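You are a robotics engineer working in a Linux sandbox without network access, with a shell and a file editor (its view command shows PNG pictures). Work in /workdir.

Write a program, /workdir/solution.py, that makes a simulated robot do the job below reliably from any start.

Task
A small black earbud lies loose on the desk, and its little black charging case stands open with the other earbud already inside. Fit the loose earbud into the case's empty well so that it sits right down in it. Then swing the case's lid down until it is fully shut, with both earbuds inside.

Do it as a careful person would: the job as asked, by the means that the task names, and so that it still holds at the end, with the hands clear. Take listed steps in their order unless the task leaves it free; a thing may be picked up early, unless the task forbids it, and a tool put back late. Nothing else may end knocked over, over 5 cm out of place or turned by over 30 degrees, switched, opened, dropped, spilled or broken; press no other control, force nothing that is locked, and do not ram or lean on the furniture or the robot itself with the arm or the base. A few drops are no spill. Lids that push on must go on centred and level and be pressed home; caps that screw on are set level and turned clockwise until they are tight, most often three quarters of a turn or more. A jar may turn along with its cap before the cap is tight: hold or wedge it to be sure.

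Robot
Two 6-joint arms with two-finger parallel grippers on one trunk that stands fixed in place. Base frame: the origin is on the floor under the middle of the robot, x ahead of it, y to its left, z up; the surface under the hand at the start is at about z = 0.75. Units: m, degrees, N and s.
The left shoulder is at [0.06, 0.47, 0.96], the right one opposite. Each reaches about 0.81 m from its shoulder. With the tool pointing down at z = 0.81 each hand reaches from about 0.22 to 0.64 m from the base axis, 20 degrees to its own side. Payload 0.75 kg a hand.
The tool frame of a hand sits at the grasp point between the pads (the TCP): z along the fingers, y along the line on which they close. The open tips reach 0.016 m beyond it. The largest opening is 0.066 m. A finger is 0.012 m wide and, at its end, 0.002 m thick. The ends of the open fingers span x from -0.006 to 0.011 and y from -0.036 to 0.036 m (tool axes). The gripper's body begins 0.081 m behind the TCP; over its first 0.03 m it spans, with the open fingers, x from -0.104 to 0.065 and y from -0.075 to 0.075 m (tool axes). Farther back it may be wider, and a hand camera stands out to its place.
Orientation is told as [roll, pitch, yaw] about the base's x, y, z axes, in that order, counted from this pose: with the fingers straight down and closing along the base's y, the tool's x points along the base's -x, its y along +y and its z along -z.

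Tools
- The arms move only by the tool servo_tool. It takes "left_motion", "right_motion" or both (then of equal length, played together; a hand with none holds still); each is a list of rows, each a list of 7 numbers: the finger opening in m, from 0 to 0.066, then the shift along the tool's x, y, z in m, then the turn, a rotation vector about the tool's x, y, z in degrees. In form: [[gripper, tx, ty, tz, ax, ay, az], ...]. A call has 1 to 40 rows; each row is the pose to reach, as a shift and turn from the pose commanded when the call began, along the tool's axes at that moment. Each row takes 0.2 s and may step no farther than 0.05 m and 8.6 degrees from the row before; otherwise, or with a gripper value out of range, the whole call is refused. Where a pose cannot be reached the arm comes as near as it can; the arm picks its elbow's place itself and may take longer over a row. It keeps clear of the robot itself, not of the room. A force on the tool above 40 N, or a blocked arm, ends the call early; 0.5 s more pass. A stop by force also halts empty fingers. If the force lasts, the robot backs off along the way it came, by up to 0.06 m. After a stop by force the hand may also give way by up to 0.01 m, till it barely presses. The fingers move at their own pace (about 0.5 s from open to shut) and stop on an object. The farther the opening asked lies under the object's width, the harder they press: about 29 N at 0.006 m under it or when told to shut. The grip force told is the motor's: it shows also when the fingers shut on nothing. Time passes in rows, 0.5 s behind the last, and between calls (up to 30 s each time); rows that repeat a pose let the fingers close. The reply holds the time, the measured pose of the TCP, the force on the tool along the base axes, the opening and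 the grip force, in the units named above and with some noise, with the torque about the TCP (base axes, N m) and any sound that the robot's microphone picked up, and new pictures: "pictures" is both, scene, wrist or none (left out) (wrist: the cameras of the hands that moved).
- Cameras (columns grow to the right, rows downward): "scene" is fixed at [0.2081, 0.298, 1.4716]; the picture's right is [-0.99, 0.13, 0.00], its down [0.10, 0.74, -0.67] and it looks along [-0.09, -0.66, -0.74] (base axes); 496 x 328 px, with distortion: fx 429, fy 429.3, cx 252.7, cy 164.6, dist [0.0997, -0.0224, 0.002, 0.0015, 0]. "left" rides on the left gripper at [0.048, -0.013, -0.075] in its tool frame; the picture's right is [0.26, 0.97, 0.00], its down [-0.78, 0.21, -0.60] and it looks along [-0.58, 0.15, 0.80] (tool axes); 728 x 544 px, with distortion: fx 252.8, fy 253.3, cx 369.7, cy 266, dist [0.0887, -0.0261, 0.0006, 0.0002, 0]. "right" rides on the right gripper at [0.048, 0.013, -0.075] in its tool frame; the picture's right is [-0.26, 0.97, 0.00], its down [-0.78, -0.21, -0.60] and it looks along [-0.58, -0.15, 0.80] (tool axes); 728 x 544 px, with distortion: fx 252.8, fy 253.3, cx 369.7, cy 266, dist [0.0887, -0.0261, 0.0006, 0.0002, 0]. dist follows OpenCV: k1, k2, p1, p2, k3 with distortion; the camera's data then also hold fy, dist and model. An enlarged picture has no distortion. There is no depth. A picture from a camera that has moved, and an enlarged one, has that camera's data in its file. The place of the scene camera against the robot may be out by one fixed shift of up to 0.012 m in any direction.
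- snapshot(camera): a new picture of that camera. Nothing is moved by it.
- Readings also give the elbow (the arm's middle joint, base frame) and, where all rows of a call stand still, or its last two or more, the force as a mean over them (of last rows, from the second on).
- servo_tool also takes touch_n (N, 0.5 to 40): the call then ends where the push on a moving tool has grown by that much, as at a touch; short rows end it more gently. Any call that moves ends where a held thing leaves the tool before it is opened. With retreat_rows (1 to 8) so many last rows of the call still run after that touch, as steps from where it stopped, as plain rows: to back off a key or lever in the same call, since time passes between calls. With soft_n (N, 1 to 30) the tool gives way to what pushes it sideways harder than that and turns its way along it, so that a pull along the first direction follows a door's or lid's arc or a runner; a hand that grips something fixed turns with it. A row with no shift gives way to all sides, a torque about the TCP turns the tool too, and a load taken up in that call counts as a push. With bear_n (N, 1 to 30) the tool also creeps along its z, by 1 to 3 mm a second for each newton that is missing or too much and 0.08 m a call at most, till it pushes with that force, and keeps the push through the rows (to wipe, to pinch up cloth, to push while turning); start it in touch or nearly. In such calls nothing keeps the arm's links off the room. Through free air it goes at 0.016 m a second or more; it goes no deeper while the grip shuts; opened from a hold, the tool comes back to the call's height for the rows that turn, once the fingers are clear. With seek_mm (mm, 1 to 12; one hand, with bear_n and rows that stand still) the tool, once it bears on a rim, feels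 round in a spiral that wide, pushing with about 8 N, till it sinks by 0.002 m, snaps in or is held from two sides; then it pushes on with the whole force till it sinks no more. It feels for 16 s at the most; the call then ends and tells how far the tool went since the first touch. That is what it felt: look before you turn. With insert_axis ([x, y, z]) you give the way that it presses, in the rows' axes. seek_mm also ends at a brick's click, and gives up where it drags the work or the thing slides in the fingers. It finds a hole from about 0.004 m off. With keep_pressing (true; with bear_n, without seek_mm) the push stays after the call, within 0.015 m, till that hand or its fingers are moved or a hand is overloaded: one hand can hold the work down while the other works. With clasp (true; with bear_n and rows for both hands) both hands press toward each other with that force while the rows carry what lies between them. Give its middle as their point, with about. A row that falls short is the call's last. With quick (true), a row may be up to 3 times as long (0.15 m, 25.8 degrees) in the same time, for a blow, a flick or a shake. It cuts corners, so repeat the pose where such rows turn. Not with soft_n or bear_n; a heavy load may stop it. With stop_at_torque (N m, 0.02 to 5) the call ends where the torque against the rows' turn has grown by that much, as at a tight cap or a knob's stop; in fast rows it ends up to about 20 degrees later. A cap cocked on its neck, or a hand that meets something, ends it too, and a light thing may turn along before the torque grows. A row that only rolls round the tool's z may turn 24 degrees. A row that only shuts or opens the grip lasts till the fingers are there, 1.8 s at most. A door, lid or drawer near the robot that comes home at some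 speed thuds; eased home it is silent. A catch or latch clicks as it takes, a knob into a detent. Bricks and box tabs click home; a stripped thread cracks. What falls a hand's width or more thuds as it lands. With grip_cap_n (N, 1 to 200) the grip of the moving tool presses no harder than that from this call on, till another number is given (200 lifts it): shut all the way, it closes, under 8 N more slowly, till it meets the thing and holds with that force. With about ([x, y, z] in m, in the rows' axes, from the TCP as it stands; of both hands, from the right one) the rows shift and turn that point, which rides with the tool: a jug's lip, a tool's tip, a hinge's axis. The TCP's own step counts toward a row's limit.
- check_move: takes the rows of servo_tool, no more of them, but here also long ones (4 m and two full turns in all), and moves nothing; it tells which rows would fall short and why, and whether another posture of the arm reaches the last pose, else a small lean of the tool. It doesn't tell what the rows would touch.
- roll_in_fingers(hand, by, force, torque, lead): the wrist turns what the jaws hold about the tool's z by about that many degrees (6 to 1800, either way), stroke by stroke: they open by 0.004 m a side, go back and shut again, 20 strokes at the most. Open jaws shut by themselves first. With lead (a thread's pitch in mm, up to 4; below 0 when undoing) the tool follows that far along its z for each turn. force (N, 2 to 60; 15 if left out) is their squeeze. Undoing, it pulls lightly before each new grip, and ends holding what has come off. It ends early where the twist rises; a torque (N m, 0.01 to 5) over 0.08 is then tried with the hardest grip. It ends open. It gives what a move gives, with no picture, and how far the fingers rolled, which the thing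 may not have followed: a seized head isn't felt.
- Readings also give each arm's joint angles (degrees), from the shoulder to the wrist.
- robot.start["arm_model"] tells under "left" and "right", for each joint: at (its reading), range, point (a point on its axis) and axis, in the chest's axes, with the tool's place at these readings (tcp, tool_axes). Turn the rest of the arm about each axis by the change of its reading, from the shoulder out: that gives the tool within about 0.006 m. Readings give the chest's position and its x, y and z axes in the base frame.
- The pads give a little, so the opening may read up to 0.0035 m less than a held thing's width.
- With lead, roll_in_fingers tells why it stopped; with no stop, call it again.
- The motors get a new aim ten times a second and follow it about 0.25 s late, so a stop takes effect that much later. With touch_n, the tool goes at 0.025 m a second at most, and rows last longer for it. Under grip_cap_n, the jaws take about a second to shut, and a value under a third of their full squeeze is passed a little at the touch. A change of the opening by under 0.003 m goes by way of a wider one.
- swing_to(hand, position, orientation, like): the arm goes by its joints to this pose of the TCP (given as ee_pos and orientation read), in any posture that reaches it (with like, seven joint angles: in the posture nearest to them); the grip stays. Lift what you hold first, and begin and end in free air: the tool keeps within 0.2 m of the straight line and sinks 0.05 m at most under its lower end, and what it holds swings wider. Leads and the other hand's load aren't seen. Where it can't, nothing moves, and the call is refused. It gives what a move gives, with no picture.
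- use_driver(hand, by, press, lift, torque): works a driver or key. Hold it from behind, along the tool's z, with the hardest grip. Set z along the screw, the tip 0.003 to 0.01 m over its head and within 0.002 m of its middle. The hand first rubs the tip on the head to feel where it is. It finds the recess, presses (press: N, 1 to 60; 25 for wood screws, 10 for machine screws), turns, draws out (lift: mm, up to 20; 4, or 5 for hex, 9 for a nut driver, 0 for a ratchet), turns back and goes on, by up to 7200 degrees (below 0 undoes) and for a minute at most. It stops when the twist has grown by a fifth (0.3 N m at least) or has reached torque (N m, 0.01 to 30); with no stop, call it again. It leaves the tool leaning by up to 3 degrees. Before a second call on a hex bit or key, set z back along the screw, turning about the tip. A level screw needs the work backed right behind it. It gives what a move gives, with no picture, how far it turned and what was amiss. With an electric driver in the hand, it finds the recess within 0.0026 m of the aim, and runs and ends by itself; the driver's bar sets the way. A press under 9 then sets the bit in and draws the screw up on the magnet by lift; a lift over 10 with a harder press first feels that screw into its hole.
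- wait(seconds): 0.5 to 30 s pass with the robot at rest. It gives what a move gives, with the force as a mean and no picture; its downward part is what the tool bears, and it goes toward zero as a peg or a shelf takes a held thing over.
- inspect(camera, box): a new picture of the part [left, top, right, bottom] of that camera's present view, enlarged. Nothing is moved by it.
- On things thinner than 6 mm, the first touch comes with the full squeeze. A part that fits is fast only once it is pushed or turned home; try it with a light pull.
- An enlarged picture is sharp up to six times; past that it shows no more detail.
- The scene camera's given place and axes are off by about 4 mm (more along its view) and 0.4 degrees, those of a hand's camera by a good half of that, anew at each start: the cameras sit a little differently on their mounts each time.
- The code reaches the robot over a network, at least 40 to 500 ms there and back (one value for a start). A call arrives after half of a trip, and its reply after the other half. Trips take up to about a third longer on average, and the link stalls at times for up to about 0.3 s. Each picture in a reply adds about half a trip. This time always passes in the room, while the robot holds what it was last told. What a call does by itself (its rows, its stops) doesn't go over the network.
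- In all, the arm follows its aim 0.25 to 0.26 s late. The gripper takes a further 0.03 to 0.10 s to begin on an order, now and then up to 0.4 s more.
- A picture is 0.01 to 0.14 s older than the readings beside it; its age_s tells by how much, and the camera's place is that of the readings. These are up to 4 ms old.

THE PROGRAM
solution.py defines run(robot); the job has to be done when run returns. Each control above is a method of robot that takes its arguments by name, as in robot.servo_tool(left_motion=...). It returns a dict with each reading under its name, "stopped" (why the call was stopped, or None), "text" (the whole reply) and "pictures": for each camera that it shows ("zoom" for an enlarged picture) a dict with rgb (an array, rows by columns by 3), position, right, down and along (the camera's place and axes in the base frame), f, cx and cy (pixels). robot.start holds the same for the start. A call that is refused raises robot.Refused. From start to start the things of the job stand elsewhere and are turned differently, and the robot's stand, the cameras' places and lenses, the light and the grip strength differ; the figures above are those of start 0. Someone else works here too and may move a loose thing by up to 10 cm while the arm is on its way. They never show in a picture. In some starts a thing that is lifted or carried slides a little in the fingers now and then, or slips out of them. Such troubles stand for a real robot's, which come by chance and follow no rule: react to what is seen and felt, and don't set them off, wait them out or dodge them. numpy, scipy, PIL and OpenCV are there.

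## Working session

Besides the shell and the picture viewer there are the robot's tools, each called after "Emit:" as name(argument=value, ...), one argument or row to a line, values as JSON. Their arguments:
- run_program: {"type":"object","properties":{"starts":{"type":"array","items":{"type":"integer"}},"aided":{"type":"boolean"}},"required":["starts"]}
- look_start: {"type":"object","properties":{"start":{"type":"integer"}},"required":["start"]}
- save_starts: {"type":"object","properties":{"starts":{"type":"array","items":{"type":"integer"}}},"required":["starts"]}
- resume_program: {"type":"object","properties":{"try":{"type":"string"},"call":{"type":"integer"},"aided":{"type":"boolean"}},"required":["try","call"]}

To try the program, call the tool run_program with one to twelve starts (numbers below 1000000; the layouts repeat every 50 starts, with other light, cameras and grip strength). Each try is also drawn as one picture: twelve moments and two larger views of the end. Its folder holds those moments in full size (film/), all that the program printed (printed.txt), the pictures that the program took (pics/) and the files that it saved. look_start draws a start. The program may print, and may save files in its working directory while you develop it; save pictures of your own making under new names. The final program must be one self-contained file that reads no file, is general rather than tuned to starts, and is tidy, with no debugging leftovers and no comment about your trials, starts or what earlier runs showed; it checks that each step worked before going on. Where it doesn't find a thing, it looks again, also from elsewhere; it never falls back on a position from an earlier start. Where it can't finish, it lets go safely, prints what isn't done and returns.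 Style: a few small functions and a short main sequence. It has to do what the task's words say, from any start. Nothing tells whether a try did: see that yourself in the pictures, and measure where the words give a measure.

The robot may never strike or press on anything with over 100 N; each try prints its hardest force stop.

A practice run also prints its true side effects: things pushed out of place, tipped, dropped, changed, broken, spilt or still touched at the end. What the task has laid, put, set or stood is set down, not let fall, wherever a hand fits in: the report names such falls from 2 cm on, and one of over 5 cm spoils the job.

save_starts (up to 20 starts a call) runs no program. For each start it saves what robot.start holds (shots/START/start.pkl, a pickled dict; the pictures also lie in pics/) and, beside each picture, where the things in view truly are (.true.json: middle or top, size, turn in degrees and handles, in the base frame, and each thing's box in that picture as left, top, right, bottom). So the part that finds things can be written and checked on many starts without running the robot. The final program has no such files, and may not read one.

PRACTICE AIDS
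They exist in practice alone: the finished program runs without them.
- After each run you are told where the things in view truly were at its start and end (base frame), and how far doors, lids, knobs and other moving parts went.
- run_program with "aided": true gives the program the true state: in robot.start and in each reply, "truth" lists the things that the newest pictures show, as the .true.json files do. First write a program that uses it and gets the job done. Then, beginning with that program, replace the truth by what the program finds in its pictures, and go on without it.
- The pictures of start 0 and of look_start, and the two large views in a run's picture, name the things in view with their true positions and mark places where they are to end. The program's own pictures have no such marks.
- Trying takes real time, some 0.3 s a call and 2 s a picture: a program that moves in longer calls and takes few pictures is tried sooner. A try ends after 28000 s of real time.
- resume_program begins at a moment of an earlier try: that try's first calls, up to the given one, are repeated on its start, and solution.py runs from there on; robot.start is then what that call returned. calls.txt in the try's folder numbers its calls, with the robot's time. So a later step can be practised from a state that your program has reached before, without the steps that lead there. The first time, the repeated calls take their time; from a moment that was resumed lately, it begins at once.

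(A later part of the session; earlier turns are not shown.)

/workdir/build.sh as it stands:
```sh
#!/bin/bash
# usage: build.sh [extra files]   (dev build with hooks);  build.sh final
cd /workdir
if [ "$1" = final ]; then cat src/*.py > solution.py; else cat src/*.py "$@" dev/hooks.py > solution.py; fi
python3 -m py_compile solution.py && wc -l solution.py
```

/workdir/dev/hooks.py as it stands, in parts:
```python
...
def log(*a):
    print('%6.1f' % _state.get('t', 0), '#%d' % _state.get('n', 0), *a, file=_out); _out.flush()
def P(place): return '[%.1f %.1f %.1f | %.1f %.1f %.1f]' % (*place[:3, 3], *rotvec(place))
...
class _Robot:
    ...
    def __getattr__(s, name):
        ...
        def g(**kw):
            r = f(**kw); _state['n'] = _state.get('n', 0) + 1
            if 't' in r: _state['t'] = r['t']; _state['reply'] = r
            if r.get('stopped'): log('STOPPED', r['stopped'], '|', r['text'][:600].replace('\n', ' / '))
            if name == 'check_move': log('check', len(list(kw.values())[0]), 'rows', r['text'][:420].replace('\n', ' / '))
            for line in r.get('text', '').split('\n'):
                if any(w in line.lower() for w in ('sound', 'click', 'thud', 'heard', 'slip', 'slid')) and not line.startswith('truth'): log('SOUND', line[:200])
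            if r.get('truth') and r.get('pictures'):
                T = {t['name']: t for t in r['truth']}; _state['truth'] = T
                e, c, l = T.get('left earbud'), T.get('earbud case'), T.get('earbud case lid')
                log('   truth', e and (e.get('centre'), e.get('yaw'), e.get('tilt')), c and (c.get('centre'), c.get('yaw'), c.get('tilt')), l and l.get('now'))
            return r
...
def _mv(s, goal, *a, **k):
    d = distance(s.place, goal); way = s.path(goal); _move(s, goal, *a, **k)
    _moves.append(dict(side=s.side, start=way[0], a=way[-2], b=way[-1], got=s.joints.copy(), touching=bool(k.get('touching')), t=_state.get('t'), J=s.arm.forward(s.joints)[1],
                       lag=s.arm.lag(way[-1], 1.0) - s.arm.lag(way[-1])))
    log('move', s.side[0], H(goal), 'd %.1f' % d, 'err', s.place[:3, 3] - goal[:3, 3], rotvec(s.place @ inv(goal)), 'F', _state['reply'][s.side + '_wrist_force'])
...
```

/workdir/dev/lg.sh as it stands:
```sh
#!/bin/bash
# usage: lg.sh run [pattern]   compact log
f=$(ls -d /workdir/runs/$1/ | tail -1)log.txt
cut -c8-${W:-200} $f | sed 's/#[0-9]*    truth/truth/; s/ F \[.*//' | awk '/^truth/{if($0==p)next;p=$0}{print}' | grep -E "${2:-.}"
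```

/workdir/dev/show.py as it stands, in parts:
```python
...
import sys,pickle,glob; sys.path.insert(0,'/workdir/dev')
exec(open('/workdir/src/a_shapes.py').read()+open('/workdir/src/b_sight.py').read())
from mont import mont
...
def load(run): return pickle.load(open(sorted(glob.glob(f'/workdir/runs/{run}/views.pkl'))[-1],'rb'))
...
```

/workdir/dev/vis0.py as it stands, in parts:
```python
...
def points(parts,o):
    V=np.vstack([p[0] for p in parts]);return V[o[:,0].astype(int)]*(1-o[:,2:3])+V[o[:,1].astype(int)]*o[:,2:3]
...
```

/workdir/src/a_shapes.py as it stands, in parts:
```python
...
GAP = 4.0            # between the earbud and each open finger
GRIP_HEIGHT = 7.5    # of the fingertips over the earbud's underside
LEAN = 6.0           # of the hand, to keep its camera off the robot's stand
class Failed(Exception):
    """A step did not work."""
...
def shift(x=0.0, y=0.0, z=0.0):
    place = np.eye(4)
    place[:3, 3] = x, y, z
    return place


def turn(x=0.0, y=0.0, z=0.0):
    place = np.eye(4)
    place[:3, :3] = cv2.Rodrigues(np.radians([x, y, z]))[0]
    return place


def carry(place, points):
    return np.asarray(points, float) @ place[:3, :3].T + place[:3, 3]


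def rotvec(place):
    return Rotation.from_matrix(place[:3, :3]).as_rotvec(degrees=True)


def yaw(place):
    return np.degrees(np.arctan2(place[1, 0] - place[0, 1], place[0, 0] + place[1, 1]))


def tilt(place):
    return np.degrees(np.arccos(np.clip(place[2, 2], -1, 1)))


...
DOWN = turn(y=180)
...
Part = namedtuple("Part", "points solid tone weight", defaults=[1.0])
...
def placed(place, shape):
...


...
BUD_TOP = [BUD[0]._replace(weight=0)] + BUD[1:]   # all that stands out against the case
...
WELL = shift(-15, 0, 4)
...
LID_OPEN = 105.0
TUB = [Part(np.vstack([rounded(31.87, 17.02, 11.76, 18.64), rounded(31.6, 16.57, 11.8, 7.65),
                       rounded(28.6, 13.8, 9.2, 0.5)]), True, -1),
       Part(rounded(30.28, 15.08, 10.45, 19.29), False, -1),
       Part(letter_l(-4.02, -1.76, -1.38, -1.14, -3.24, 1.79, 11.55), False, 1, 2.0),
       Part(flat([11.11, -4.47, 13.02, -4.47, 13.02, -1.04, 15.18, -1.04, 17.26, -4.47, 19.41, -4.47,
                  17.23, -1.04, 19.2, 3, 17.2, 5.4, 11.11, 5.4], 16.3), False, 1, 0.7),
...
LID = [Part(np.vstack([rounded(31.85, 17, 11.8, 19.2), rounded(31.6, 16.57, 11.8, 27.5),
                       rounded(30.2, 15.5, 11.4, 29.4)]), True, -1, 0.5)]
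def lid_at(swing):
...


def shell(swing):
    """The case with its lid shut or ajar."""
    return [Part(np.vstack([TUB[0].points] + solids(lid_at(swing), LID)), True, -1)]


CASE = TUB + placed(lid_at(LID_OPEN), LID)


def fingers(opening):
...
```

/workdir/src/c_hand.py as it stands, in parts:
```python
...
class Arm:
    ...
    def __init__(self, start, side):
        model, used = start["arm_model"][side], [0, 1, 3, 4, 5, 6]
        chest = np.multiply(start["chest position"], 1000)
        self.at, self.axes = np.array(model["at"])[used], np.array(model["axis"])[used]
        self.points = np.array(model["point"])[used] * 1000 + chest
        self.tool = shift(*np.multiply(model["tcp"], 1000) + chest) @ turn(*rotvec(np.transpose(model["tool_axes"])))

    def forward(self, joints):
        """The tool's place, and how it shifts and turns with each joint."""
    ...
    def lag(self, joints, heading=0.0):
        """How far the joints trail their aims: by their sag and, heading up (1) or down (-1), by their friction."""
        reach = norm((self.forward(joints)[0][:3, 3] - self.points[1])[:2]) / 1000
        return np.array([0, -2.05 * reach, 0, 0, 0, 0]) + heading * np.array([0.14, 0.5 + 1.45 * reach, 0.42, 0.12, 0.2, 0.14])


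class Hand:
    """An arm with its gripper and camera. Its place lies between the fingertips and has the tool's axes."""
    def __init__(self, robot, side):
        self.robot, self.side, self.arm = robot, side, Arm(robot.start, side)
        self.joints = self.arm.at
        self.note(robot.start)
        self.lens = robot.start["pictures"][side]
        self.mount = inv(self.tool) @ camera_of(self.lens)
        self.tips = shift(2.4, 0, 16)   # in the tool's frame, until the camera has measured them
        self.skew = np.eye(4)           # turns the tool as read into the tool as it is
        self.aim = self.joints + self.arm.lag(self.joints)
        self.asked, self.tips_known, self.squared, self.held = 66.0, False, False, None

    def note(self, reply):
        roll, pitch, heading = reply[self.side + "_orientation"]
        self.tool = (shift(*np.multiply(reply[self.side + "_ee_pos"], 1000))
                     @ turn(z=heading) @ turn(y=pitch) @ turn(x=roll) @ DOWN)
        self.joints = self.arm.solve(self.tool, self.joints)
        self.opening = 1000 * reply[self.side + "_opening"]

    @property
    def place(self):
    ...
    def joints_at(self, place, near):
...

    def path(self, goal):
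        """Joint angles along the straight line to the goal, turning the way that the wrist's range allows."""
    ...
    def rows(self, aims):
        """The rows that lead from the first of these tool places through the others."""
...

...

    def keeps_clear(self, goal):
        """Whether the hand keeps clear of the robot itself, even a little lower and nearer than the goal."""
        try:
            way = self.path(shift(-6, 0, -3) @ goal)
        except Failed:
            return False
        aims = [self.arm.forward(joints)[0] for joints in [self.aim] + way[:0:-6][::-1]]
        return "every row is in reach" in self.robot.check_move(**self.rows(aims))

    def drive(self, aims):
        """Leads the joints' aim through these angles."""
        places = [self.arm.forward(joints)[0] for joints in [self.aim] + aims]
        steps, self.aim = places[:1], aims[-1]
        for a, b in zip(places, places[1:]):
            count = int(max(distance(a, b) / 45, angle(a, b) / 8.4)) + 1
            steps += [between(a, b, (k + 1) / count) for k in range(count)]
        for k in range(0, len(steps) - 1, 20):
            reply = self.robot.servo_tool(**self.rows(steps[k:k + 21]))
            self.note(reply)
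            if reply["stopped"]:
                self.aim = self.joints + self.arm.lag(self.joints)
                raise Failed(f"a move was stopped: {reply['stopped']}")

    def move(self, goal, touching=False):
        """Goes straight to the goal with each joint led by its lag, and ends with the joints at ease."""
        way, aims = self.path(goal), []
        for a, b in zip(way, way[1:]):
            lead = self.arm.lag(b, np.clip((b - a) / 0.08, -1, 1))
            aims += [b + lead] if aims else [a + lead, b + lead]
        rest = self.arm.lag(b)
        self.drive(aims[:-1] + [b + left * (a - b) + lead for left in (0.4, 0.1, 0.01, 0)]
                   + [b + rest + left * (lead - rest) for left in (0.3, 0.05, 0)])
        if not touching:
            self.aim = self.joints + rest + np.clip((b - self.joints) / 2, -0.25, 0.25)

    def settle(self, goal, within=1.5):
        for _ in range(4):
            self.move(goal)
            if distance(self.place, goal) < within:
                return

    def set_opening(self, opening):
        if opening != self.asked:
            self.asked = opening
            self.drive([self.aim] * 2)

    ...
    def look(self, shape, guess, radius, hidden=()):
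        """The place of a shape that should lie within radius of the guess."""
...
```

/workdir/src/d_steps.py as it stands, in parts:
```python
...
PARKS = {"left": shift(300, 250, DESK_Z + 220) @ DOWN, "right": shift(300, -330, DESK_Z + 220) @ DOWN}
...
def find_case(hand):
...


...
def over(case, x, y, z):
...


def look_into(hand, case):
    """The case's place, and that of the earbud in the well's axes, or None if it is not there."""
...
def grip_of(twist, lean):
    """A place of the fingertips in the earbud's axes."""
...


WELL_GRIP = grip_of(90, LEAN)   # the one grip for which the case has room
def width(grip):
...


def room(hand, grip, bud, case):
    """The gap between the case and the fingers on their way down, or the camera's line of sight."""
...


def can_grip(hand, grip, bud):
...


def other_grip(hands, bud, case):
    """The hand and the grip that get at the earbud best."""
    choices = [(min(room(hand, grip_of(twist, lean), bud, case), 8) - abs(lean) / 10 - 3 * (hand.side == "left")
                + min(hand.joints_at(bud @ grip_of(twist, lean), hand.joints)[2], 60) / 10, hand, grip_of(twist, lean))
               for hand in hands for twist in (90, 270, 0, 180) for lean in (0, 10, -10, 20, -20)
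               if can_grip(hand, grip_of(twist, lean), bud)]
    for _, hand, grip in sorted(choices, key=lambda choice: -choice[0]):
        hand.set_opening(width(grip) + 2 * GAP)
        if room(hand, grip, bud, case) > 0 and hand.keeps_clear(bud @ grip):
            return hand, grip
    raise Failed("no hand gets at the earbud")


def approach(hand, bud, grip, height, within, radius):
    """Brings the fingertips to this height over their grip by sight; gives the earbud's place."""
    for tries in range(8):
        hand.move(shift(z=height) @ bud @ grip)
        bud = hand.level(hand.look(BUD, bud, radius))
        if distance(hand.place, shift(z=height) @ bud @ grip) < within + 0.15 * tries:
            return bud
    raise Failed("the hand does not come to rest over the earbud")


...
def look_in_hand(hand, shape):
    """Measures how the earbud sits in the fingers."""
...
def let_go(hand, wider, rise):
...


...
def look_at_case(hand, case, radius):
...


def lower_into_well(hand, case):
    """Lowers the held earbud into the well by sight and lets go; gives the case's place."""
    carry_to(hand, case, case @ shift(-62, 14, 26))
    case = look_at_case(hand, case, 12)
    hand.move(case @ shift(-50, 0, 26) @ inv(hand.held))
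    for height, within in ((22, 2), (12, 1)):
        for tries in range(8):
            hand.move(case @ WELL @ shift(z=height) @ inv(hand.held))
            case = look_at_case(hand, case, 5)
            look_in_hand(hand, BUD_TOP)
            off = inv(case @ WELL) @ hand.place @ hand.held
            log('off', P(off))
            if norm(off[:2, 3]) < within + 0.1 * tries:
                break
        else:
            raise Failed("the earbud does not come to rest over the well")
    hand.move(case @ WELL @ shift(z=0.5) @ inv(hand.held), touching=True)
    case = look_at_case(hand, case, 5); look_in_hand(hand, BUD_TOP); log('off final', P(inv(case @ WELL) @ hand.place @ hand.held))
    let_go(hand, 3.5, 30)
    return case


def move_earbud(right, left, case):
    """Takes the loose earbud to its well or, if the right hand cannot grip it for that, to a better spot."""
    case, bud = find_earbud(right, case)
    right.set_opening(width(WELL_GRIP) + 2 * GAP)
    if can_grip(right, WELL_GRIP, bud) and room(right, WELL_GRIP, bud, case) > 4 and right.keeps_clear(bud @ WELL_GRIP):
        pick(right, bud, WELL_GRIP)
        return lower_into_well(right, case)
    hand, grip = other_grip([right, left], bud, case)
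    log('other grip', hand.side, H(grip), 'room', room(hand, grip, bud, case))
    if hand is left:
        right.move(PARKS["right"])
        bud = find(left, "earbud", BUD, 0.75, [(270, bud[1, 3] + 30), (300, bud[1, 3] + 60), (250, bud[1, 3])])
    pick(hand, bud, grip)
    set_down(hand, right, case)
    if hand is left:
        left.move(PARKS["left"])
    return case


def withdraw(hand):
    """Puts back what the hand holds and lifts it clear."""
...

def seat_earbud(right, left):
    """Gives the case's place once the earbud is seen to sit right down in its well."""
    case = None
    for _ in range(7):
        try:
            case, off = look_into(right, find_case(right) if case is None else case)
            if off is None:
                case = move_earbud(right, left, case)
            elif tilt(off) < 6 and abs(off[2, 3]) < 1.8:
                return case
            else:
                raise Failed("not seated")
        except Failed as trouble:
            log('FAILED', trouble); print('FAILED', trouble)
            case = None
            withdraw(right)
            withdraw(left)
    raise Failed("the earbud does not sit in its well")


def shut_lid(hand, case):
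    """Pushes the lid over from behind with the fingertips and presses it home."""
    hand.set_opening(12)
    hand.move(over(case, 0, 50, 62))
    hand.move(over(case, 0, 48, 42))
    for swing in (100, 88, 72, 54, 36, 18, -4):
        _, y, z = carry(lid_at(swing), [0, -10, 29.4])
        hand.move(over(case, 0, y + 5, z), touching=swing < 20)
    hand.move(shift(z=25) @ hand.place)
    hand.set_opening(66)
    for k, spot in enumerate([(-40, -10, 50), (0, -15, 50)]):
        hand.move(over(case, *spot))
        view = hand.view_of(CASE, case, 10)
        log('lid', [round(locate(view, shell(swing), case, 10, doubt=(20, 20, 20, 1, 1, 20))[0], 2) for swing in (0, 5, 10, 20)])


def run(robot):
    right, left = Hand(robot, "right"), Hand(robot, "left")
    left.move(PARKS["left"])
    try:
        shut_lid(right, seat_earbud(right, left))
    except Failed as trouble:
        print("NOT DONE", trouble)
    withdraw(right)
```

Emit:
run_program(
  starts=[1,17,25],
  aided=true,
)

```text
start 1: the program ran to its end; ended at 195 s after 93 calls; force stops 0; side effects: none; picture: runs/019_start1/film.png
truly, at the start (base frame, m): left earbud middle [0.313, 0.082, 0.759], turned 60.0 degrees; left earbud well top [0.28, -0.135, 0.754], turned -88.0 degrees; earbud case lid middle [0.309, -0.15, 0.784], turned to 105.0 degrees (shut 0.0, open 105.0); left monitor power button middle [0.493, -0.266, 1.101], slid to -0.0 (shut 0.0, open 0.002); keyboard space key middle [0.393, 0.064, 0.759], slid to -0.0 (shut 0.0, open 0.002); keyboard n key middle [0.411, 0.053, 0.759], slid to -0.0 (shut 0.0, open 0.002); keyboard m key middle [0.41, 0.035, 0.759], slid to -0.0 (shut 0.0, open 0.002); keyboard b key middle [0.412, 0.072, 0.759], slid to -0.0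 (shut 0.0, open 0.002); keyboard comma key middle [0.409, 0.016, 0.759], slid to -0.0 (shut 0.0, open 0.002); keyboard right alt key middle [0.389, -0.01, 0.759], slid to -0.0 (shut 0.0, open 0.002); keyboard v key middle [0.413, 0.09, 0.759], slid to -0.0 (shut 0.0, open 0.002); keyboard dot key middle [0.408, -0.002, 0.759], slid to -0.0 (shut 0.0, open 0.002); keyboard j key middle [0.429, 0.043, 0.759], slid to -0.0 (shut 0.0, open 0.002); keyboard h key middle [0.43, 0.062, 0.759], slid to -0.0 (shut 0.0, open 0.002); keyboard k key middle [0.428, 0.025, 0.759], slid to -0.0 (shut 0.0, open 0.002); keyboard g key middle [0.431, 0.08, 0.759], slid to -0.0 (shut 0.0, open 0.002)
truly, at the end (base frame, m): left earbud middle [0.279, -0.134, 0.763], turned -89.0 degrees; left earbud well top [0.279, -0.132, 0.754], turned -87.0 degrees; earbud case lid middle [0.279, -0.147, 0.777], turned to -0.0 degrees (shut 0.0, open 105.0); earbud case middle [0.279, -0.147, 0.759], turned -89.0 degrees; keyboard keypad zero key middle [0.38, -0.163, 0.759], slid to -0.0 (shut 0.0, open 0.002); keyboard right arrow key middle [0.382, -0.13, 0.759], slid to -0.0 (shut 0.0, open 0.002); keyboard keypad dot key middle [0.379, -0.19, 0.759], slid to -0.0 (shut 0.0, open 0.002); keyboard down arrow key middle [0.383, -0.112, 0.759], slid to -0.0 (shut 0.0, open 0.002); keyboard left arrow key middle [0.384, -0.093, 0.759], slid to -0.0 (shut 0.0, open 0.002); keyboard keypad one key middle [0.399, -0.154, 0.759], slid to -0.0 (shut 0.0, open 0.002); keyboard keypad two key middle [0.398, -0.173, 0.759], slid to -0.0 (shut 0.0, open 0.002); keyboard keypad enter key middle [0.387, -0.209, 0.759], slid to -0.0 (shut 0.0, open 0.002); keyboard keypad three key middle [0.397, -0.191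, 0.759], slid to -0.0 (shut 0.0, open 0.002); keyboard up arrow key middle [0.402, -0.113, 0.759], slid to -0.0 (shut 0.0, open 0.002); keyboard right control key middle [0.386, -0.066, 0.759], slid to -0.0 (shut 0.0, open 0.002); keyboard keypad four key middle [0.418, -0.155, 0.759], slid to -0.0 (shut 0.0, open 0.002)
truly, parts that move: earbud case lid turns from 0 (shut) to 105 (open) degrees: 105 at the start, -0 to 105 on the way, -0 at the end; left monitor power button slides from 0 (shut) to 2 (open) mm: -0 at the start, -0 to -0 on the way, -0 at the end; keyboard space key slides from 0 (shut) to 2 (open) mm: -0 at the start, -0 to -0 on the way, -0 at the end; keyboard n key slides from 0 (shut) to 2 (open) mm: -0 at the start, -0 to -0 on the way, -0 at the end; keyboard m key slides from 0 (shut) to 2 (open) mm: -0 at the start, -0 to -0 on the way, -0 at the end; keyboard b key slides from 0 (shut) to 2 (open) mm: -0 at the start, -0 to -0 on the way, -0 at the end; keyboard comma key slides from 0 (shut) to 2 (open) mm: -0 at the start, -0 to -0 on the way, -0 at the end; keyboard right alt key slides from 0 (shut) to 2 (open) mm: -0 at the start, -0 to -0 on the way, -0 at the end
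FAILED a thing is not to be seen where it should be

start 17: the program ran to its end; ended at 265 s after 133 calls; force stops 0; side effects: none; picture: runs/019_start17/film.png
truly, at the start (base frame, m): left earbud middle [0.24, -0.177, 0.759], turned -178.0 degrees; left earbud well top [0.28, -0.185, 0.754], turned -88.0 degrees; earbud case lid middle [0.309, -0.2, 0.784], turned to 105.0 degrees (shut 0.0, open 105.0); keyboard space key middle [0.393, 0.014, 0.759], slid to -0.0 (shut 0.0, open 0.002); keyboard n key middle [0.411, 0.003, 0.759], slid to -0.0 (shut 0.0, open 0.002); keyboard m key middle [0.41, -0.015, 0.759], slid to -0.0 (shut 0.0, open 0.002); keyboard b key middle [0.412, 0.022, 0.759], slid to -0.0 (shut 0.0, open 0.002); keyboard comma key middle [0.409, -0.034, 0.759], slid to -0.0 (shut 0.0, open 0.002); keyboard right alt key middle [0.389, -0.06, 0.759], slid to -0.0 (shut 0.0, open 0.002); keyboard v key middle [0.413, 0.04, 0.759], slid to -0.0 (shut 0.0, open 0.002); keyboard j key middle [0.429, -0.007, 0.759], slid to -0.0 (shut 0.0, open 0.002); keyboard dot key middle [0.408, -0.052, 0.759], slid to -0.0 (shut 0.0, open 0.002); keyboard h key middle [0.43, 0.012, 0.759], slid to -0.0 (shut 0.0, open 0.002); keyboard k key middle [0.428, -0.025, 0.759], slid to -0.0 (shut 0.0, open 0.002); keyboard g key middle [0.431, 0.03, 0.759], slid to -0.0 (shut 0.0, open 0.002); keyboard c key middle [0.414, 0.059, 0.759], slid to -0.0 (shut 0.0, open 0.002)
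truly, at the end (base frame, m): left earbud well top [0.278, -0.183, 0.754], turned -89.0 degrees; earbud case lid middle [0.278, -0.198, 0.777], turned to -0.0 degrees (shut 0.0, open 105.0); earbud case middle [0.278, -0.198, 0.759], turned -91.0 degrees; keyboard keypad zero key middle [0.38, -0.213, 0.759], slid to -0.0 (shut 0.0, open 0.002); keyboard right arrow key middle [0.382, -0.18, 0.759], slid to -0.0 (shut 0.0, open 0.002); keyboard keypad dot key middle [0.379, -0.24, 0.759], slid to -0.0 (shut 0.0, open 0.002); keyboard down arrow key middle [0.383, -0.162, 0.759], slid to -0.0 (shut 0.0, open 0.002); keyboard left arrow key middle [0.384, -0.143, 0.759], slid to -0.0 (shut 0.0, open 0.002); keyboard keypad one key middle [0.399, -0.204, 0.759], slid to -0.0 (shut 0.0, open 0.002); keyboard keypad two key middle [0.398, -0.223, 0.759], slid to -0.0 (shut 0.0, open 0.002); keyboard keypad enter key middle [0.387, -0.259, 0.759], slid to -0.0 (shut 0.0, open 0.002); keyboard keypad three key middle [0.397, -0.241, 0.759], slid to -0.0 (shut 0.0, open 0.002); keyboard up arrow key middle [0.402, -0.163, 0.759], slid to -0.0 (shut 0.0, open 0.002); keyboard right control key middle [0.386, -0.116, 0.759], slid to -0.0 (shut 0.0, open 0.002); keyboard keypad four key middle [0.418, -0.205, 0.759], slid to -0.0 (shut 0.0, open 0.002); keyboard keypad five key middle [0.417, -0.224, 0.759], slid to -0.0 (shut 0.0, open 0.002)
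truly, parts that move: earbud case lid turns from 0 (shut) to 105 (open) degrees: 105 at the start, -0 to 105 on the way, -0 at the end; keyboard space key slides from 0 (shut) to 2 (open) mm: -0 at the start, -0 to -0 on the way, -0 at the end; keyboard n key slides from 0 (shut) to 2 (open) mm: -0 at the start, -0 to -0 on the way, -0 at the end; keyboard m key slides from 0 (shut) to 2 (open) mm: -0 at the start, -0 to -0 on the way, -0 at the end; keyboard b key slides from 0 (shut) to 2 (open) mm: -0 at the start, -0 to -0 on the way, -0 at the end; keyboard comma key slides from 0 (shut) to 2 (open) mm: -0 at the start, -0 to -0 on the way, -0 at the end; keyboard right alt key slides from 0 (shut) to 2 (open) mm: -0 at the start, -0 to -0 on the way, -0 at the end; keyboard v key slides from 0 (shut) to 2 (open) mm: -0 at the start, -0 to -0 on the way, -0 at the end
FAILED a thing is not to be seen where it should be

start 25: the program ran to its end; ended at 508 s after 441 calls; force stops 0; side effects: none; picture: runs/019_start25/film.png
truly, at the start (base frame, m): left earbud middle [0.206, -0.082, 0.759], turned 130.0 degrees; left earbud well top [0.23, -0.135, 0.754], turned -88.0 degrees; earbud case lid middle [0.259, -0.15, 0.784], turned to 105.0 degrees (shut 0.0, open 105.0); keyboard menu key middle [0.337, -0.038, 0.759], slid to -0.0 (shut 0.0, open 0.002); keyboard right control key middle [0.336, -0.066, 0.759], slid to -0.0 (shut 0.0, open 0.002); keyboard right alt key middle [0.339, -0.01, 0.759], slid to -0.0 (shut 0.0, open 0.002); keyboard right shift key middle [0.355, -0.055, 0.759], slid to -0.0 (shut 0.0, open 0.002); keyboard left arrow key middle [0.334, -0.093, 0.759], slid to -0.0 (shut 0.0, open 0.002); keyboard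 slash key middle [0.357, -0.021, 0.759], slid to -0.0 (shut 0.0, open 0.002); keyboard dot key middle [0.358, -0.002, 0.759], slid to -0.0 (shut 0.0, open 0.002); keyboard down arrow key middle [0.333, -0.112, 0.759], slid to -0.0 (shut 0.0, open 0.002); keyboard enter key middle [0.373, -0.061, 0.759], slid to -0.0 (shut 0.0, open 0.002); keyboard quote key middle [0.375, -0.031, 0.759], slid to -0.0 (shut 0.0, open 0.002); keyboard comma key middle [0.359, 0.016, 0.759], slid to -0.0 (shut 0.0, open 0.002); keyboard semicolon key middle [0.376, -0.012, 0.759], slid to -0.0 (shut 0.0, open 0.002); keyboard up arrow key middle [0.352, -0.113, 0.759], slid to -0.0 (shut 0.0, open 0.002)
truly, at the end (base frame, m): left earbud middle [0.206, -0.082, 0.759], turned 130.0 degrees; left earbud well top [0.23, -0.135, 0.754], turned -88.0 degrees; earbud case lid middle [0.259, -0.15, 0.784], turned to 105.0 degrees (shut 0.0, open 105.0); earbud case middle [0.23, -0.15, 0.759], turned -90.0 degrees; right earbud middle [0.23, -0.165, 0.763], turned -90.0 degrees; keyboard down arrow key middle [0.333, -0.112, 0.759], slid to -0.0 (shut 0.0, open 0.002); keyboard right arrow key middle [0.332, -0.13, 0.759], slid to -0.0 (shut 0.0, open 0.002); keyboard left arrow key middle [0.334, -0.093, 0.759], slid to -0.0 (shut 0.0, open 0.002); keyboard keypad zero key middle [0.33, -0.163, 0.759], slid to -0.0 (shut 0.0, open 0.002); keyboard right control key middle [0.336, -0.066, 0.759], slid to -0.0 (shut 0.0, open 0.002); keyboard up arrow key middle [0.352, -0.113, 0.759], slid to -0.0 (shut 0.0, open 0.002); keyboard keypad dot key middle [0.329, -0.19, 0.759], slid to -0.0 (shut 0.0, open 0.002); keyboard keypad one key middle [0.349, -0.154, 0.759], slid to -0.0 (shut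 0.0, open 0.002); keyboard menu key middle [0.337, -0.038, 0.759], slid to -0.0 (shut 0.0, open 0.002); keyboard keypad two key middle [0.348, -0.173, 0.759], slid to -0.0 (shut 0.0, open 0.002); keyboard right shift key middle [0.355, -0.055, 0.759], slid to -0.0 (shut 0.0, open 0.002)
truly, parts that move: earbud case lid turns from 0 (shut) to 105 (open) degrees: 105 at the start, 105 to 105 on the way, 105 at the end; keyboard menu key slides from 0 (shut) to 2 (open) mm: -0 at the start, -0 to -0 on the way, -0 at the end; keyboard right control key slides from 0 (shut) to 2 (open) mm: -0 at the start, -0 to -0 on the way, -0 at the end; keyboard right alt key slides from 0 (shut) to 2 (open) mm: -0 at the start, -0 to -0 on the way, -0 at the end; keyboard right shift key slides from 0 (shut) to 2 (open) mm: -0 at the start, -0 to -0 on the way, -0 at the end; keyboard left arrow key slides from 0 (shut) to 2 (open) mm: -0 at the start, -0 to -0 on the way, -0 at the end; keyboard slash key slides from 0 (shut) to 2 (open) mm: -0 at the start, -0 to -0 on the way, -0 at the end; keyboard dot key slides from 0 (shut) to 2 (open) mm: -0 at the start, -0 to -0 on the way, -0 at the end
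FAILED no hand gets at the earbud
FAILED no hand gets at the earbud
FAILED no hand gets at the earbud
FAILED no hand gets at the earbud
FAILED no hand gets at the earbud
FAILED no hand gets at the earbud
FAILED no hand gets at the earbud
NOT DONE the earbud does not sit in its well
```

```bash
cd /workdir; cat > dev/ev.sh <<'E'
#!/bin/bash
# key events of runs
for r in "$@"; do echo "== $r"; W=170 /workdir/dev/lg.sh $r "FAILED|other grip|held|off|in well|lid|^truth|SOUND|STOPPED|Error|NOTE" | sed 's/truth/T/; s/0\.//2g' >/dev/null; W=170 /workdir/dev/lg.sh $r "FAILED|other grip|held|off|in well|lid|^truth|SOUND|STOPPED|Error|NOTE"; done
E
chmod +x dev/ev.sh; dev/ev.sh 019_start1 019_start17; W=420 dev/lg.sh 019_start25 'check|FAILED|other' | head -12
```

```text
== 019_start1
truth ([0.313, 0.082, 0.759], 60.0, 0) ([0.28, -0.15, 0.759], -90.0, 0) 105.0
#14 in well 0.40 [-3.5 0.2 58.6 | 36.7 -5.1 1.9]
truth ([0.313, 0.082, 0.759], 60.0, 0) None 105.0
#26 other grip right [0.0 0.0 7.5 | yaw 0.0 tilt 20.0] room 130.722339431494
truth ([0.268, 0.05, 0.759], 61.0, 0) None 105.0
#31 FAILED a thing is not to be seen where it should be
truth ([0.268, 0.05, 0.759], 61.0, 0) ([0.28, -0.15, 0.759], -90.0, 0) 105.0
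#39 in well 0.38 [-3.9 1.0 59.3 | 35.4 -5.7 2.0]
truth ([0.268, 0.05, 0.759], 61.0, 0) None 105.0
truth ([0.269, 0.051, 0.773], 61.0, 0) None 105.0
#56 held [-0.0 -0.2 8.3 | -124.5 123.8 -5.5]
truth ([0.294, -0.087, 0.786], -90.0, 1) ([0.28, -0.15, 0.759], -90.0, 0) 105.0
#60 held [0.0 -0.0 8.3 | -124.5 124.4 -6.0]
truth ([0.279, -0.134, 0.785], -90.0, 1) ([0.28, -0.15, 0.759], -90.0, 0) 105.0
#65 held [-0.2 -0.1 8.3 | -123.8 123.7 -6.9]
#65 off [-0.6 -0.8 22.2 | 1.0 0.0 0.1]
truth ([0.28, -0.134, 0.775], -90.0, 0) ([0.28, -0.15, 0.759], -90.0, 0) 105.0
#68 held [-0.1 -0.1 8.2 | -124.1 124.0 -6.4]
#68 off [-0.5 0.2 12.5 | -0.6 0.2 -0.2]
truth ([0.28, -0.136, 0.763], -90.0, 0) ([0.28, -0.15, 0.759], -90.0, 0) 105.0
#71 held [-0.2 -0.1 8.3 | -123.8 123.9 -7.2]
#71 off final [0.5 0.0 0.4 | 0.4 0.2 0.2]
truth ([0.28, -0.135, 0.763], -89.0, 0) ([0.28, -0.149, 0.759], -89.0, 0) 105.0
#76 in well 0.99 [1.2 0.0 0.6 | 1.1 0.6 0.0]
#85 SOUND heard: click
truth ([0.279, -0.134, 0.763], -89.0, 0) ([0.279, -0.147, 0.759], -89.0, 0) -0.0
#90 lid [np.float64(0.83), np.float64(0.83), np.float64(0.8), np.float64(0.69)]
#92 lid [np.float64(0.91), np.float64(0.91), np.float64(0.91), np.float64(0.84)]
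== 019_start17
truth ([0.24, -0.177, 0.759], -178.0, 0) ([0.28, -0.2, 0.759], -90.0, 0) 105.0
#10 in well 0.18 [-7.1 6.1 -19.8 | 0.9 3.0 -23.4]
truth ([0.24, -0.177, 0.759], -178.0, 0) None 105.0
truth ([0.24, -0.177, 0.759], -178.0, 0) ([0.28, -0.2, 0.759], -90.0, 0) 105.0
#19 other grip right [0.0 0.0 7.5 | yaw 0.0 tilt 0.0] room 12.271266634769333
truth ([0.239, -0.177, 0.772], -178.0, 0) ([0.28, -0.2, 0.759], -90.0, 0) 105.0
#31 held [-0.6 0.0 7.3 | -0.1 179.8 -0.9]
truth ([0.299, -0.11, 0.775], -178.0, 1) ([0.28, -0.2, 0.759], -90.0, 0) 105.0
#37 held [-0.6 0.0 7.2 | 0.1 -180.0 0.9]
truth ([0.299, -0.109, 0.759], -178.0, 0) ([0.28, -0.2, 0.759], -90.0, 0) 105.0
#45 in well 0.22 [-3.8 4.0 25.8 | 31.3 16.7 -3.7]
truth ([0.299, -0.109, 0.759], -178.0, 0) None 105.0
truth ([0.299, -0.109, 0.759], -178.0, 0) ([0.28, -0.2, 0.759], -90.0, 0) 105.0
truth ([0.336, -0.074, 0.759], -178.0, 0) ([0.28, -0.2, 0.759], -90.0, 0) 105.0
#59 FAILED a thing is not to be seen where it should be
#67 in well 0.36 [-5.7 0.8 57.9 | 34.3 -4.5 2.4]
truth ([0.336, -0.074, 0.759], -178.0, 0) None 105.0
truth ([0.337, -0.073, 0.772], -178.0, 0) None 105.0
#91 held [0.3 0.1 7.8 | -124.9 124.7 -7.4]
truth ([0.295, -0.139, 0.783], -90.0, 0) ([0.28, -0.2, 0.759], -90.0, 0) 105.0
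#94 held [0.5 0.0 7.6 | -124.9 124.6 -6.5]
truth ([0.281, -0.184, 0.785], -90.0, 0) ([0.28, -0.2, 0.759], -90.0, 0) 105.0
#99 held [0.2 0.0 7.5 | -124.2 124.0 -7.8]
#99 off [-1.2 1.0 22.0 | 1.0 0.4 0.1]
truth ([0.279, -0.186, 0.775], -90.0, 1) ([0.28, -0.2, 0.759], -90.0, 0) 105.0
#102 held [0.3 0.0 7.6 | -124.4 124.3 -7.6]
#102 off [1.0 -0.9 12.2 | -0.7 0.1 -0.1]
truth ([0.281, -0.185, 0.775], -90.0, 0) ([0.28, -0.2, 0.759], -90.0, 0) 105.0
#105 held [0.3 0.0 7.6 | -124.3 124.3 -7.8]
#105 off [-0.4 1.2 12.2 | 0.4 0.0 0.0]
truth ([0.279, -0.185, 0.775], -90.0, 1) ([0.28, -0.2, 0.759], -90.0, 0) 105.0
#108 held [0.3 0.0 7.7 | -124.4 124.3 -7.6]
#108 off [-0.2 -0.7 12.5 | -0.3 0.0 0.2]
truth ([0.281, -0.184, 0.764], -90.0, 1) ([0.28, -0.2, 0.76], -90.0, 1) 105.0
#111 held [0.3 0.0 7.6 | -124.3 124.3 -7.6]
#111 off final [-0.7 0.3 1.0 | 0.5 0.0 -0.3]
truth ([0.281, -0.185, 0.763], -91.0, 0) ([0.281, -0.199, 0.759], -91.0, 0) 105.0
#116 in well 0.99 [1.1 -0.4 0.1 | 0.3 0.7 0.1]
#125 SOUND heard: click
truth ([0.277, -0.184, 0.763], -91.0, 0) ([0.278, -0.198, 0.759], -91.0, 0) -0.0
#130 lid [np.float64(0.8), np.float64(0.78), np.float64(0.73), np.float64(0.73)]
#132 lid [np.float64(0.91), np.float64(0.91), np.float64(0.92), np.float64(0.85)]
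#18 check 6 rows right hand would fall short: row 4, 5, 6 (row 4: the arm would meet the robot's body; short by 0.007 m and 9.0 degrees; no clear posture reaches the last pose from here)
#19 check 6 rows right hand would fall short: row 4, 5, 6 (row 4: the arm would meet the robot's body; short by 0.004 m and 6.0 degrees; no clear posture reaches the last pose from here; it does with the tool turned by [1.0, 30.0, 0.0] degrees about the base axes)
#20 check 2 rows right hand would fall short: row 2 (row 2: the arm would meet the robot's body; short by 0.045 m and 12.0 degrees; no clear posture reaches the last pose from here; it does with the tool turned by [1.0, 30.0, 0.0] degrees about the base axes)
#22 check 4 rows right hand would fall short: row 3, 4 (row 3: the arm would meet the robot's body; short by 0.007 m and 5.0 degrees; no clear posture reaches the last pose from here; it does with the tool turned by [1.0, 30.0, 0.0] degrees about the base axes)
#23 check 2 rows right hand would fall short: row 2 (row 2: the arm would meet the robot's body; short by 0.047 m and 15.0 degrees; no clear posture reaches the last pose from here; it does with the tool turned by [1.0, 30.0, 0.0] degrees about the base axes)
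#25 check 6 rows right hand would fall short: row 5, 6 (row 5: the arm would meet the robot's body; short by 0.03 m and 41.0 degrees; no clear posture reaches the last pose from here; it does with the tool turned by [22.0, 20.0, -4.0] degrees about the base axes)
#26 check 2 rows right hand would fall short: row 2 (row 2: the arm would meet the robot's body; short by 0.036 m and 9.0 degrees; no clear posture reaches the last pose from here; it does with the tool turned by [0.0, 15.0, -2.0] degrees about the base axes)
#28 check 4 rows right hand would fall short: row 3, 4 (row 3: the arm would meet the robot's body; short by 0.007 m and 6.0 degrees; no clear posture reaches the last pose from here)
#29 check 4 rows right hand would fall short: row 3, 4 (row 3: the arm would meet the robot's body; short by 0.011 m and 9.0 degrees; no clear posture reaches the last pose from here; it does with the tool turned by [-21.0, 21.0, 5.0] degrees about the base axes)
#30 check 2 rows right hand would fall short: row 2 (row 2: the arm would meet the robot's body; short by 0.039 m and 11.0 degrees; no clear posture reaches the last pose from here; it does with the tool turned by [0.0, 15.0, 2.0] degrees about the base axes)
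#31 check 2 rows right hand would fall short: row 2 (row 2: the arm would meet the robot's body; short by 0.055 m and 18.0 degrees; no clear posture reaches the last pose from here)
#33 check 5 rows right hand would fall short: row 3, 4, 5 (row 3: the arm would meet the robot's body; short by 0.005 m and 7.0 degrees; no clear posture reaches the last pose from here)
```

```bash
cd /workdir; cat > dev/t_fr.py <<'E'
import sys,pickle,numpy as np,glob
np.set_printoptions(precision=2,suppress=True,linewidth=200)
for f in sys.argv[1:]:
    M=[m for m in pickle.load(open(f+'/moves.pkl','rb')) if m['side']=='right' and not m['touching']]
    e=np.array([m['got']-m['b'] for m in M]); step=np.array([m['b']-m['start'] for m in M]); h=np.clip(np.array([m['b']-m['a'] for m in M])/0.08,-1,1)
    print(f,len(M))
    for name,lo,hi in (('tiny',0,0.15),('small',0.15,1),('mid',1,4),('big',4,999)):
        o=[]
        for j in range(6):
            k=(abs(step[:,j])>=lo)&(abs(step[:,j])<hi)
            o.append('%5.2f±%.2f(%2d)'%((e[k,j]*np.sign(h[k,j])).mean(),(e[k,j]*np.sign(h[k,j])).std(),k.sum()) if k.sum() else ' '*14)
        print('  %5s overshoot'%name,*o)
    print('  bias',e.mean(0),' mm/deg',np.mean([np.linalg.norm(m['J'][:3],axis=0) for m in M],0))
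E
python3 dev/t_fr.py runs/019_*
```

```text
runs/019_start1 36
   tiny overshoot -0.02±0.05( 8)                               -0.01±0.05( 6)  0.00±0.00( 1)  0.14±0.00( 1)
  small overshoot -0.01±0.09( 9)  0.02±0.14( 7)  0.17±0.16( 7)  0.00±0.12(17)  0.04±0.13( 5) -0.01±0.11(14)
    mid overshoot -0.02±0.06( 5)  0.04±0.11(11) -0.05±0.15(12) -0.06±0.09( 3)  0.08±0.11( 9)  0.06±0.12( 7)
    big overshoot -0.08±0.08(14)  0.12±0.25(18)  0.04±0.23(17) -0.01±0.19(10) -0.01±0.22(21) -0.04±0.20(14)
  bias [-0.    0.02 -0.03 -0.02  0.02 -0.  ]  mm/deg [7.88 8.21 7.37 3.1  3.49 0.  ]
runs/019_start17 54
   tiny overshoot  0.02±0.06(12)  0.01±0.10( 8)  0.10±0.08( 9)  0.01±0.11(14) -0.10±0.01( 3)  0.03±0.15( 9)
  small overshoot -0.01±0.05(19)  0.08±0.09( 7) -0.00±0.12(12)  0.07±0.16(26)  0.10±0.15(12)  0.02±0.20(20)
    mid overshoot -0.00±0.06( 7)  0.09±0.11(13) -0.04±0.20(12) -0.13±0.22( 3)  0.00±0.17(16)  0.14±0.17( 9)
    big overshoot -0.00±0.08(16)  0.11±0.16(26) -0.05±0.16(21) -0.13±0.16(11) -0.01±0.14(23)  0.10±0.22(16)
  bias [-0.01  0.01  0.   -0.    0.   -0.01]  mm/deg [6.96 7.41 7.79 2.72 3.49 0.  ]
runs/019_start25 29
   tiny overshoot                                               0.11±0.00( 1)                              
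  small overshoot  0.00±0.07(11)                                0.00±0.06( 7) -0.05±0.13( 5) -0.00±0.00( 1)
    mid overshoot  0.01±0.04( 3)  0.13±0.20( 2)  0.23±0.12( 7) -0.19±0.13( 6)  0.27±0.00( 1)  0.15±0.15(13)
    big overshoot -0.04±0.08(15)  0.09±0.13(27)  0.15±0.16(22) -0.06±0.15(15)  0.05±0.22(23)  0.03±0.23(15)
  bias [-0.02  0.04 -0.01 -0.02  0.02 -0.02]  mm/deg [7.11 7.21 7.11 3.23 3.49 0.  ]
```

```bash
cd /workdir; python3 - <<'E'
p='src/c_hand.py'; s=open(p).read()
s=s.replace('''        self.tool = shift(*np.multiply(model["tcp"], 1000) + chest) @ turn(*rotvec(np.transpose(model["tool_axes"])))
''','''        self.tool = shift(*np.multiply(model["tcp"], 1000) + chest) @ turn(*rotvec(np.transpose(model["tool_axes"])))
        self.friction = np.array([0.14, 0.42, 0.4, 0.12, 0.18, 0.12])   # as the angles by which the joints trail
''')
s=s.replace('''        reach = norm((self.forward(joints)[0][:3, 3] - self.points[1])[:2]) / 1000
        return np.array([0, -2.05 * reach, 0, 0, 0, 0]) + heading * np.array([0.14, 0.5 + 1.45 * reach, 0.42, 0.12, 0.2, 0.14])
''','''        load = np.eye(6)[1] * norm((self.forward(joints)[0][:3, 3] - self.points[1])[:2]) / 1000
        return -2.05 * load + heading * (self.friction + 1.45 * load)
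''')
s=s.replace('''            lead = self.arm.lag(b, np.clip((b - a) / 0.08, -1, 1))
''','''            heading = np.clip((b - a) / 0.08, -1, 1)
            lead = self.arm.lag(b, heading)
''')
s=s.replace('''            self.aim = self.joints + rest + np.clip((b - self.joints) / 2, -0.25, 0.25)
''','''            self.aim = self.joints + rest + np.clip((b - self.joints) / 2, -0.25, 0.25)
            self.arm.friction = np.maximum(self.arm.friction + 0.2 * heading * np.clip(b - self.joints, -0.4, 0.4), 0)
''')
a=s.index('    def settle('); b=s.index('    def set_opening')
s=s[:a]+s[b:]
a=s.index('    def keeps_clear('); b=s.index('    def drive')
s=s[:a]+'''    def keeps_clear(self, goal):
        """Whether the hand keeps clear of the robot itself on its way down to the goal, with some room to spare."""
        try:
            way = self.path(shift(-6, 0, 60) @ goal)[:0:-6][::-1] + self.path(shift(-6, 0, -3) @ goal)[-1:]
        except Failed:
            return False
        aims = [self.arm.forward(joints)[0] for joints in [self.aim] + way]
        return "every row is in reach" in self.robot.check_move(**self.rows(aims))

'''+s[b:]
s=s.replace('''        self.opening = 1000 * reply[self.side + "_opening"]
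''','''        self.opening = 1000 * reply[self.side + "_opening"]
        self.clicks += "click" in str(reply.get("heard"))
''').replace('''        self.joints = self.arm.at
''','''        self.joints, self.clicks = self.arm.at, 0
''')
open(p,'w').write(s)

p='src/d_steps.py'; s=open(p).read()
a=s.index('def other_grip('); b=s.index('def approach(')
s=s[:a]+'''def merit(hand, twist, lean, bud, case):
    """Rates a grip by its room, by how plain it is and by how easily the arm holds it."""
    place = bud @ grip_of(twist, lean)
    elbow, wrist_x = hand.joints_at(place, hand.joints)[2], carry(place, [0, 0, -100])[0]
    return (min(room(hand, grip_of(twist, lean), bud, case), 8) + min(elbow, 60) / 10 + min(wrist_x, 245) / 8
            - abs(lean) / 10 - (twist % 90 > 0) - 2 * (twist % 45 > 0) - 3 * (hand.side == "left"))


def other_grip(hands, bud, case):
    """The hand and the grip that get at the earbud best."""
    choices = [(hand, twist, lean) for hand in hands for twist in range(0, 360, 15) for lean in (0, 12, -12, 24, -24)
               if can_grip(hand, grip_of(twist, lean), bud)]
    for hand, twist, lean in sorted(choices, key=lambda choice: -merit(*choice, bud, case))[:60]:
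        grip = grip_of(twist, lean)
        hand.set_opening(OPEN)
        if room(hand, grip, bud, case) > 0 and hand.keeps_clear(bud @ grip):
            return hand, grip
    raise Failed("no hand gets at the earbud")


'''+s[b:]
s=s.replace('''    right.set_opening(width(WELL_GRIP) + 2 * GAP)
''','''    right.set_opening(OPEN)
''')
a=s.index('    for height, within in ((22, 2), (12, 1)):'); b=s.index('def move_earbud(')
s=s[:a]+'''    height = 22
    for tries in range(16):
        hand.move(case @ WELL @ shift(z=height) @ inv(hand.held), touching=height == 0)
        case = look_at_case(hand, case, 5)
        look_in_hand(hand, BUD_TOP)
        off = inv(case @ WELL) @ hand.place @ hand.held
        log('off', height, P(off))
        if height == 0 and off[2, 3] < 2.5:
            let_go(hand, 3.5, 30)
            return case
        centred = norm(off[:2, 3]) < (2 if height == 22 else 1) + 0.06 * tries
        height = {22: 12, 12: 0, 0: 12}[height] if centred or height == 0 else height
    raise Failed("the earbud does not go into the well")


'''+s[b:]
a=s.index('def seat_earbud(right, left):')
s=s[:a]+'''def shut_lid(hand, case):
    """Pushes the lid over from behind with the fingertips and presses it home, till its catch clicks."""
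    hand.set_opening(12)
    clicks = hand.clicks
    for deeper in (0, 1.5, 3):
        hand.move(over(case, 0, 50, 62))
        hand.move(over(case, 0, 48, 42))
        for swing in (100, 88, 72, 54, 36, 18, -4):
            _, y, z = carry(lid_at(swing), [0, -10, 29.4 - deeper])
            hand.move(over(case, 0, y + 5, z), touching=swing < 20)
        hand.move(shift(z=35) @ hand.place)
        if hand.clicks > clicks:
            hand.move(over(case, 0, 10, 70))
            log('lid', P(inv(case) @ hand.look(SHUT_CASE, case, 10)))
            return
    raise Failed("the lid's catch does not click")


def run(robot):
    right, left = Hand(robot, "right"), Hand(robot, "left")
    case, undone = None, "the earbud is not in its well and the lid is not shut"
    left.move(PARKS["left"])
    for _ in range(8):
        try:
            case, off = look_into(right, find_case(right) if case is None else case)
            if off is None:
                case = move_earbud(right, left, case)
            elif tilt(off) < 6 and abs(off[2, 3]) < 1.8:
                undone = "the lid is not shut"
                shut_lid(right, case)
                break
            else:
                raise Failed("not seated")
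        except Failed as trouble:
            log('FAILED', trouble); print('FAILED', trouble)
            case = None
            withdraw(right)
            withdraw(left)
    else:
        print("Not done:", undone)
    right.move(PARKS["right"])
'''
open(p,'w').write(s)
p='src/a_shapes.py'; s=open(p).read()
a=s.index('def shell(swing)'); b=s.index('CASE = TUB')
s=s[:a]+s[b:]
s=s.replace('''CASE = TUB + placed(lid_at(LID_OPEN), LID)
''','''CASE = TUB + placed(lid_at(LID_OPEN), LID)
SHUT_CASE = [Part(np.vstack([TUB[0].points, LID[0].points]), True, -1)]
''').replace('''GRIP_HEIGHT =''','''OPEN = 26.0          # about the widest opening that the earbud needs
GRIP_HEIGHT =''')
open(p,'w').write(s)
p='dev/hooks.py'; s=open(p).read()
s=s.replace("log('SOUND', line[:200])","log('SOUND', line[:200], '|', repr(r.get('heard')))")
s=s.replace("lag=s.arm.lag(way[-1], 1.0) - s.arm.lag(way[-1])","friction=s.arm.friction.copy()")
open(p,'w').write(s)
E
./build.sh; cat > /tmp/t2.py <<'E'
import pickle,time,numpy as np
exec(open('/workdir/solution.py').read().split('# ================= dev hooks')[0])
import glob
f=sorted(glob.glob('/workdir/shots/25/start.pkl'))[0]
class R: start=pickle.load(open(f,'rb'))
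r,l=Hand(R,'right'),Hand(R,'left')
bud=shift(206,-82,750)@turn(z=130); case=shift(230,-150,750)@turn(z=-90)
t=time.process_time()
ch=[(h,tw,le) for h in (r,l) for tw in range(0,360,15) for le in (0,12,-12,24,-24) if can_grip(h,grip_of(tw,le),bud)]
print(len(ch),time.process_time()-t)
m=sorted([(merit(*c,bud,case),c[0].side,c[1],c[2]) for c in ch])[::-1]
print(time.process_time()-t)
for x in m[:12]: print(x, round(yaw(bud@grip_of(x[2],x[3])@DOWN)))
E
python3 /tmp/t2.py
```

```text
857 solution.py
179 5.292970343
11.202918282
(np.float64(41.24472931551355), 'right', 90, -24) -140
(np.float64(41.244729315513545), 'right', 270, 24) 40
(np.float64(40.618065932182766), 'right', 0, -24) 130
(np.float64(40.61806593218276), 'right', 180, 24) -50
(np.float64(40.540869942630195), 'right', 270, 12) 40
(np.float64(40.540869942630195), 'right', 90, -12) -140
(np.float64(40.22053823458293), 'right', 0, -12) 130
(np.float64(40.220538234582925), 'right', 180, 12) -50
(np.float64(40.13900655079927), 'right', 225, 12) -5
(np.float64(40.13900655079927), 'right', 45, -12) 175
(np.float64(39.75), 'right', 270, 0) 40
(np.float64(39.75), 'right', 180, 0) -50
```

```bash
cd /workdir; sed -i 's|- abs(lean) / 10 - (twist|- abs(lean - LEAN) / 10 - (twist|' src/d_steps.py; ./build.sh
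```

```text
857 solution.py
```

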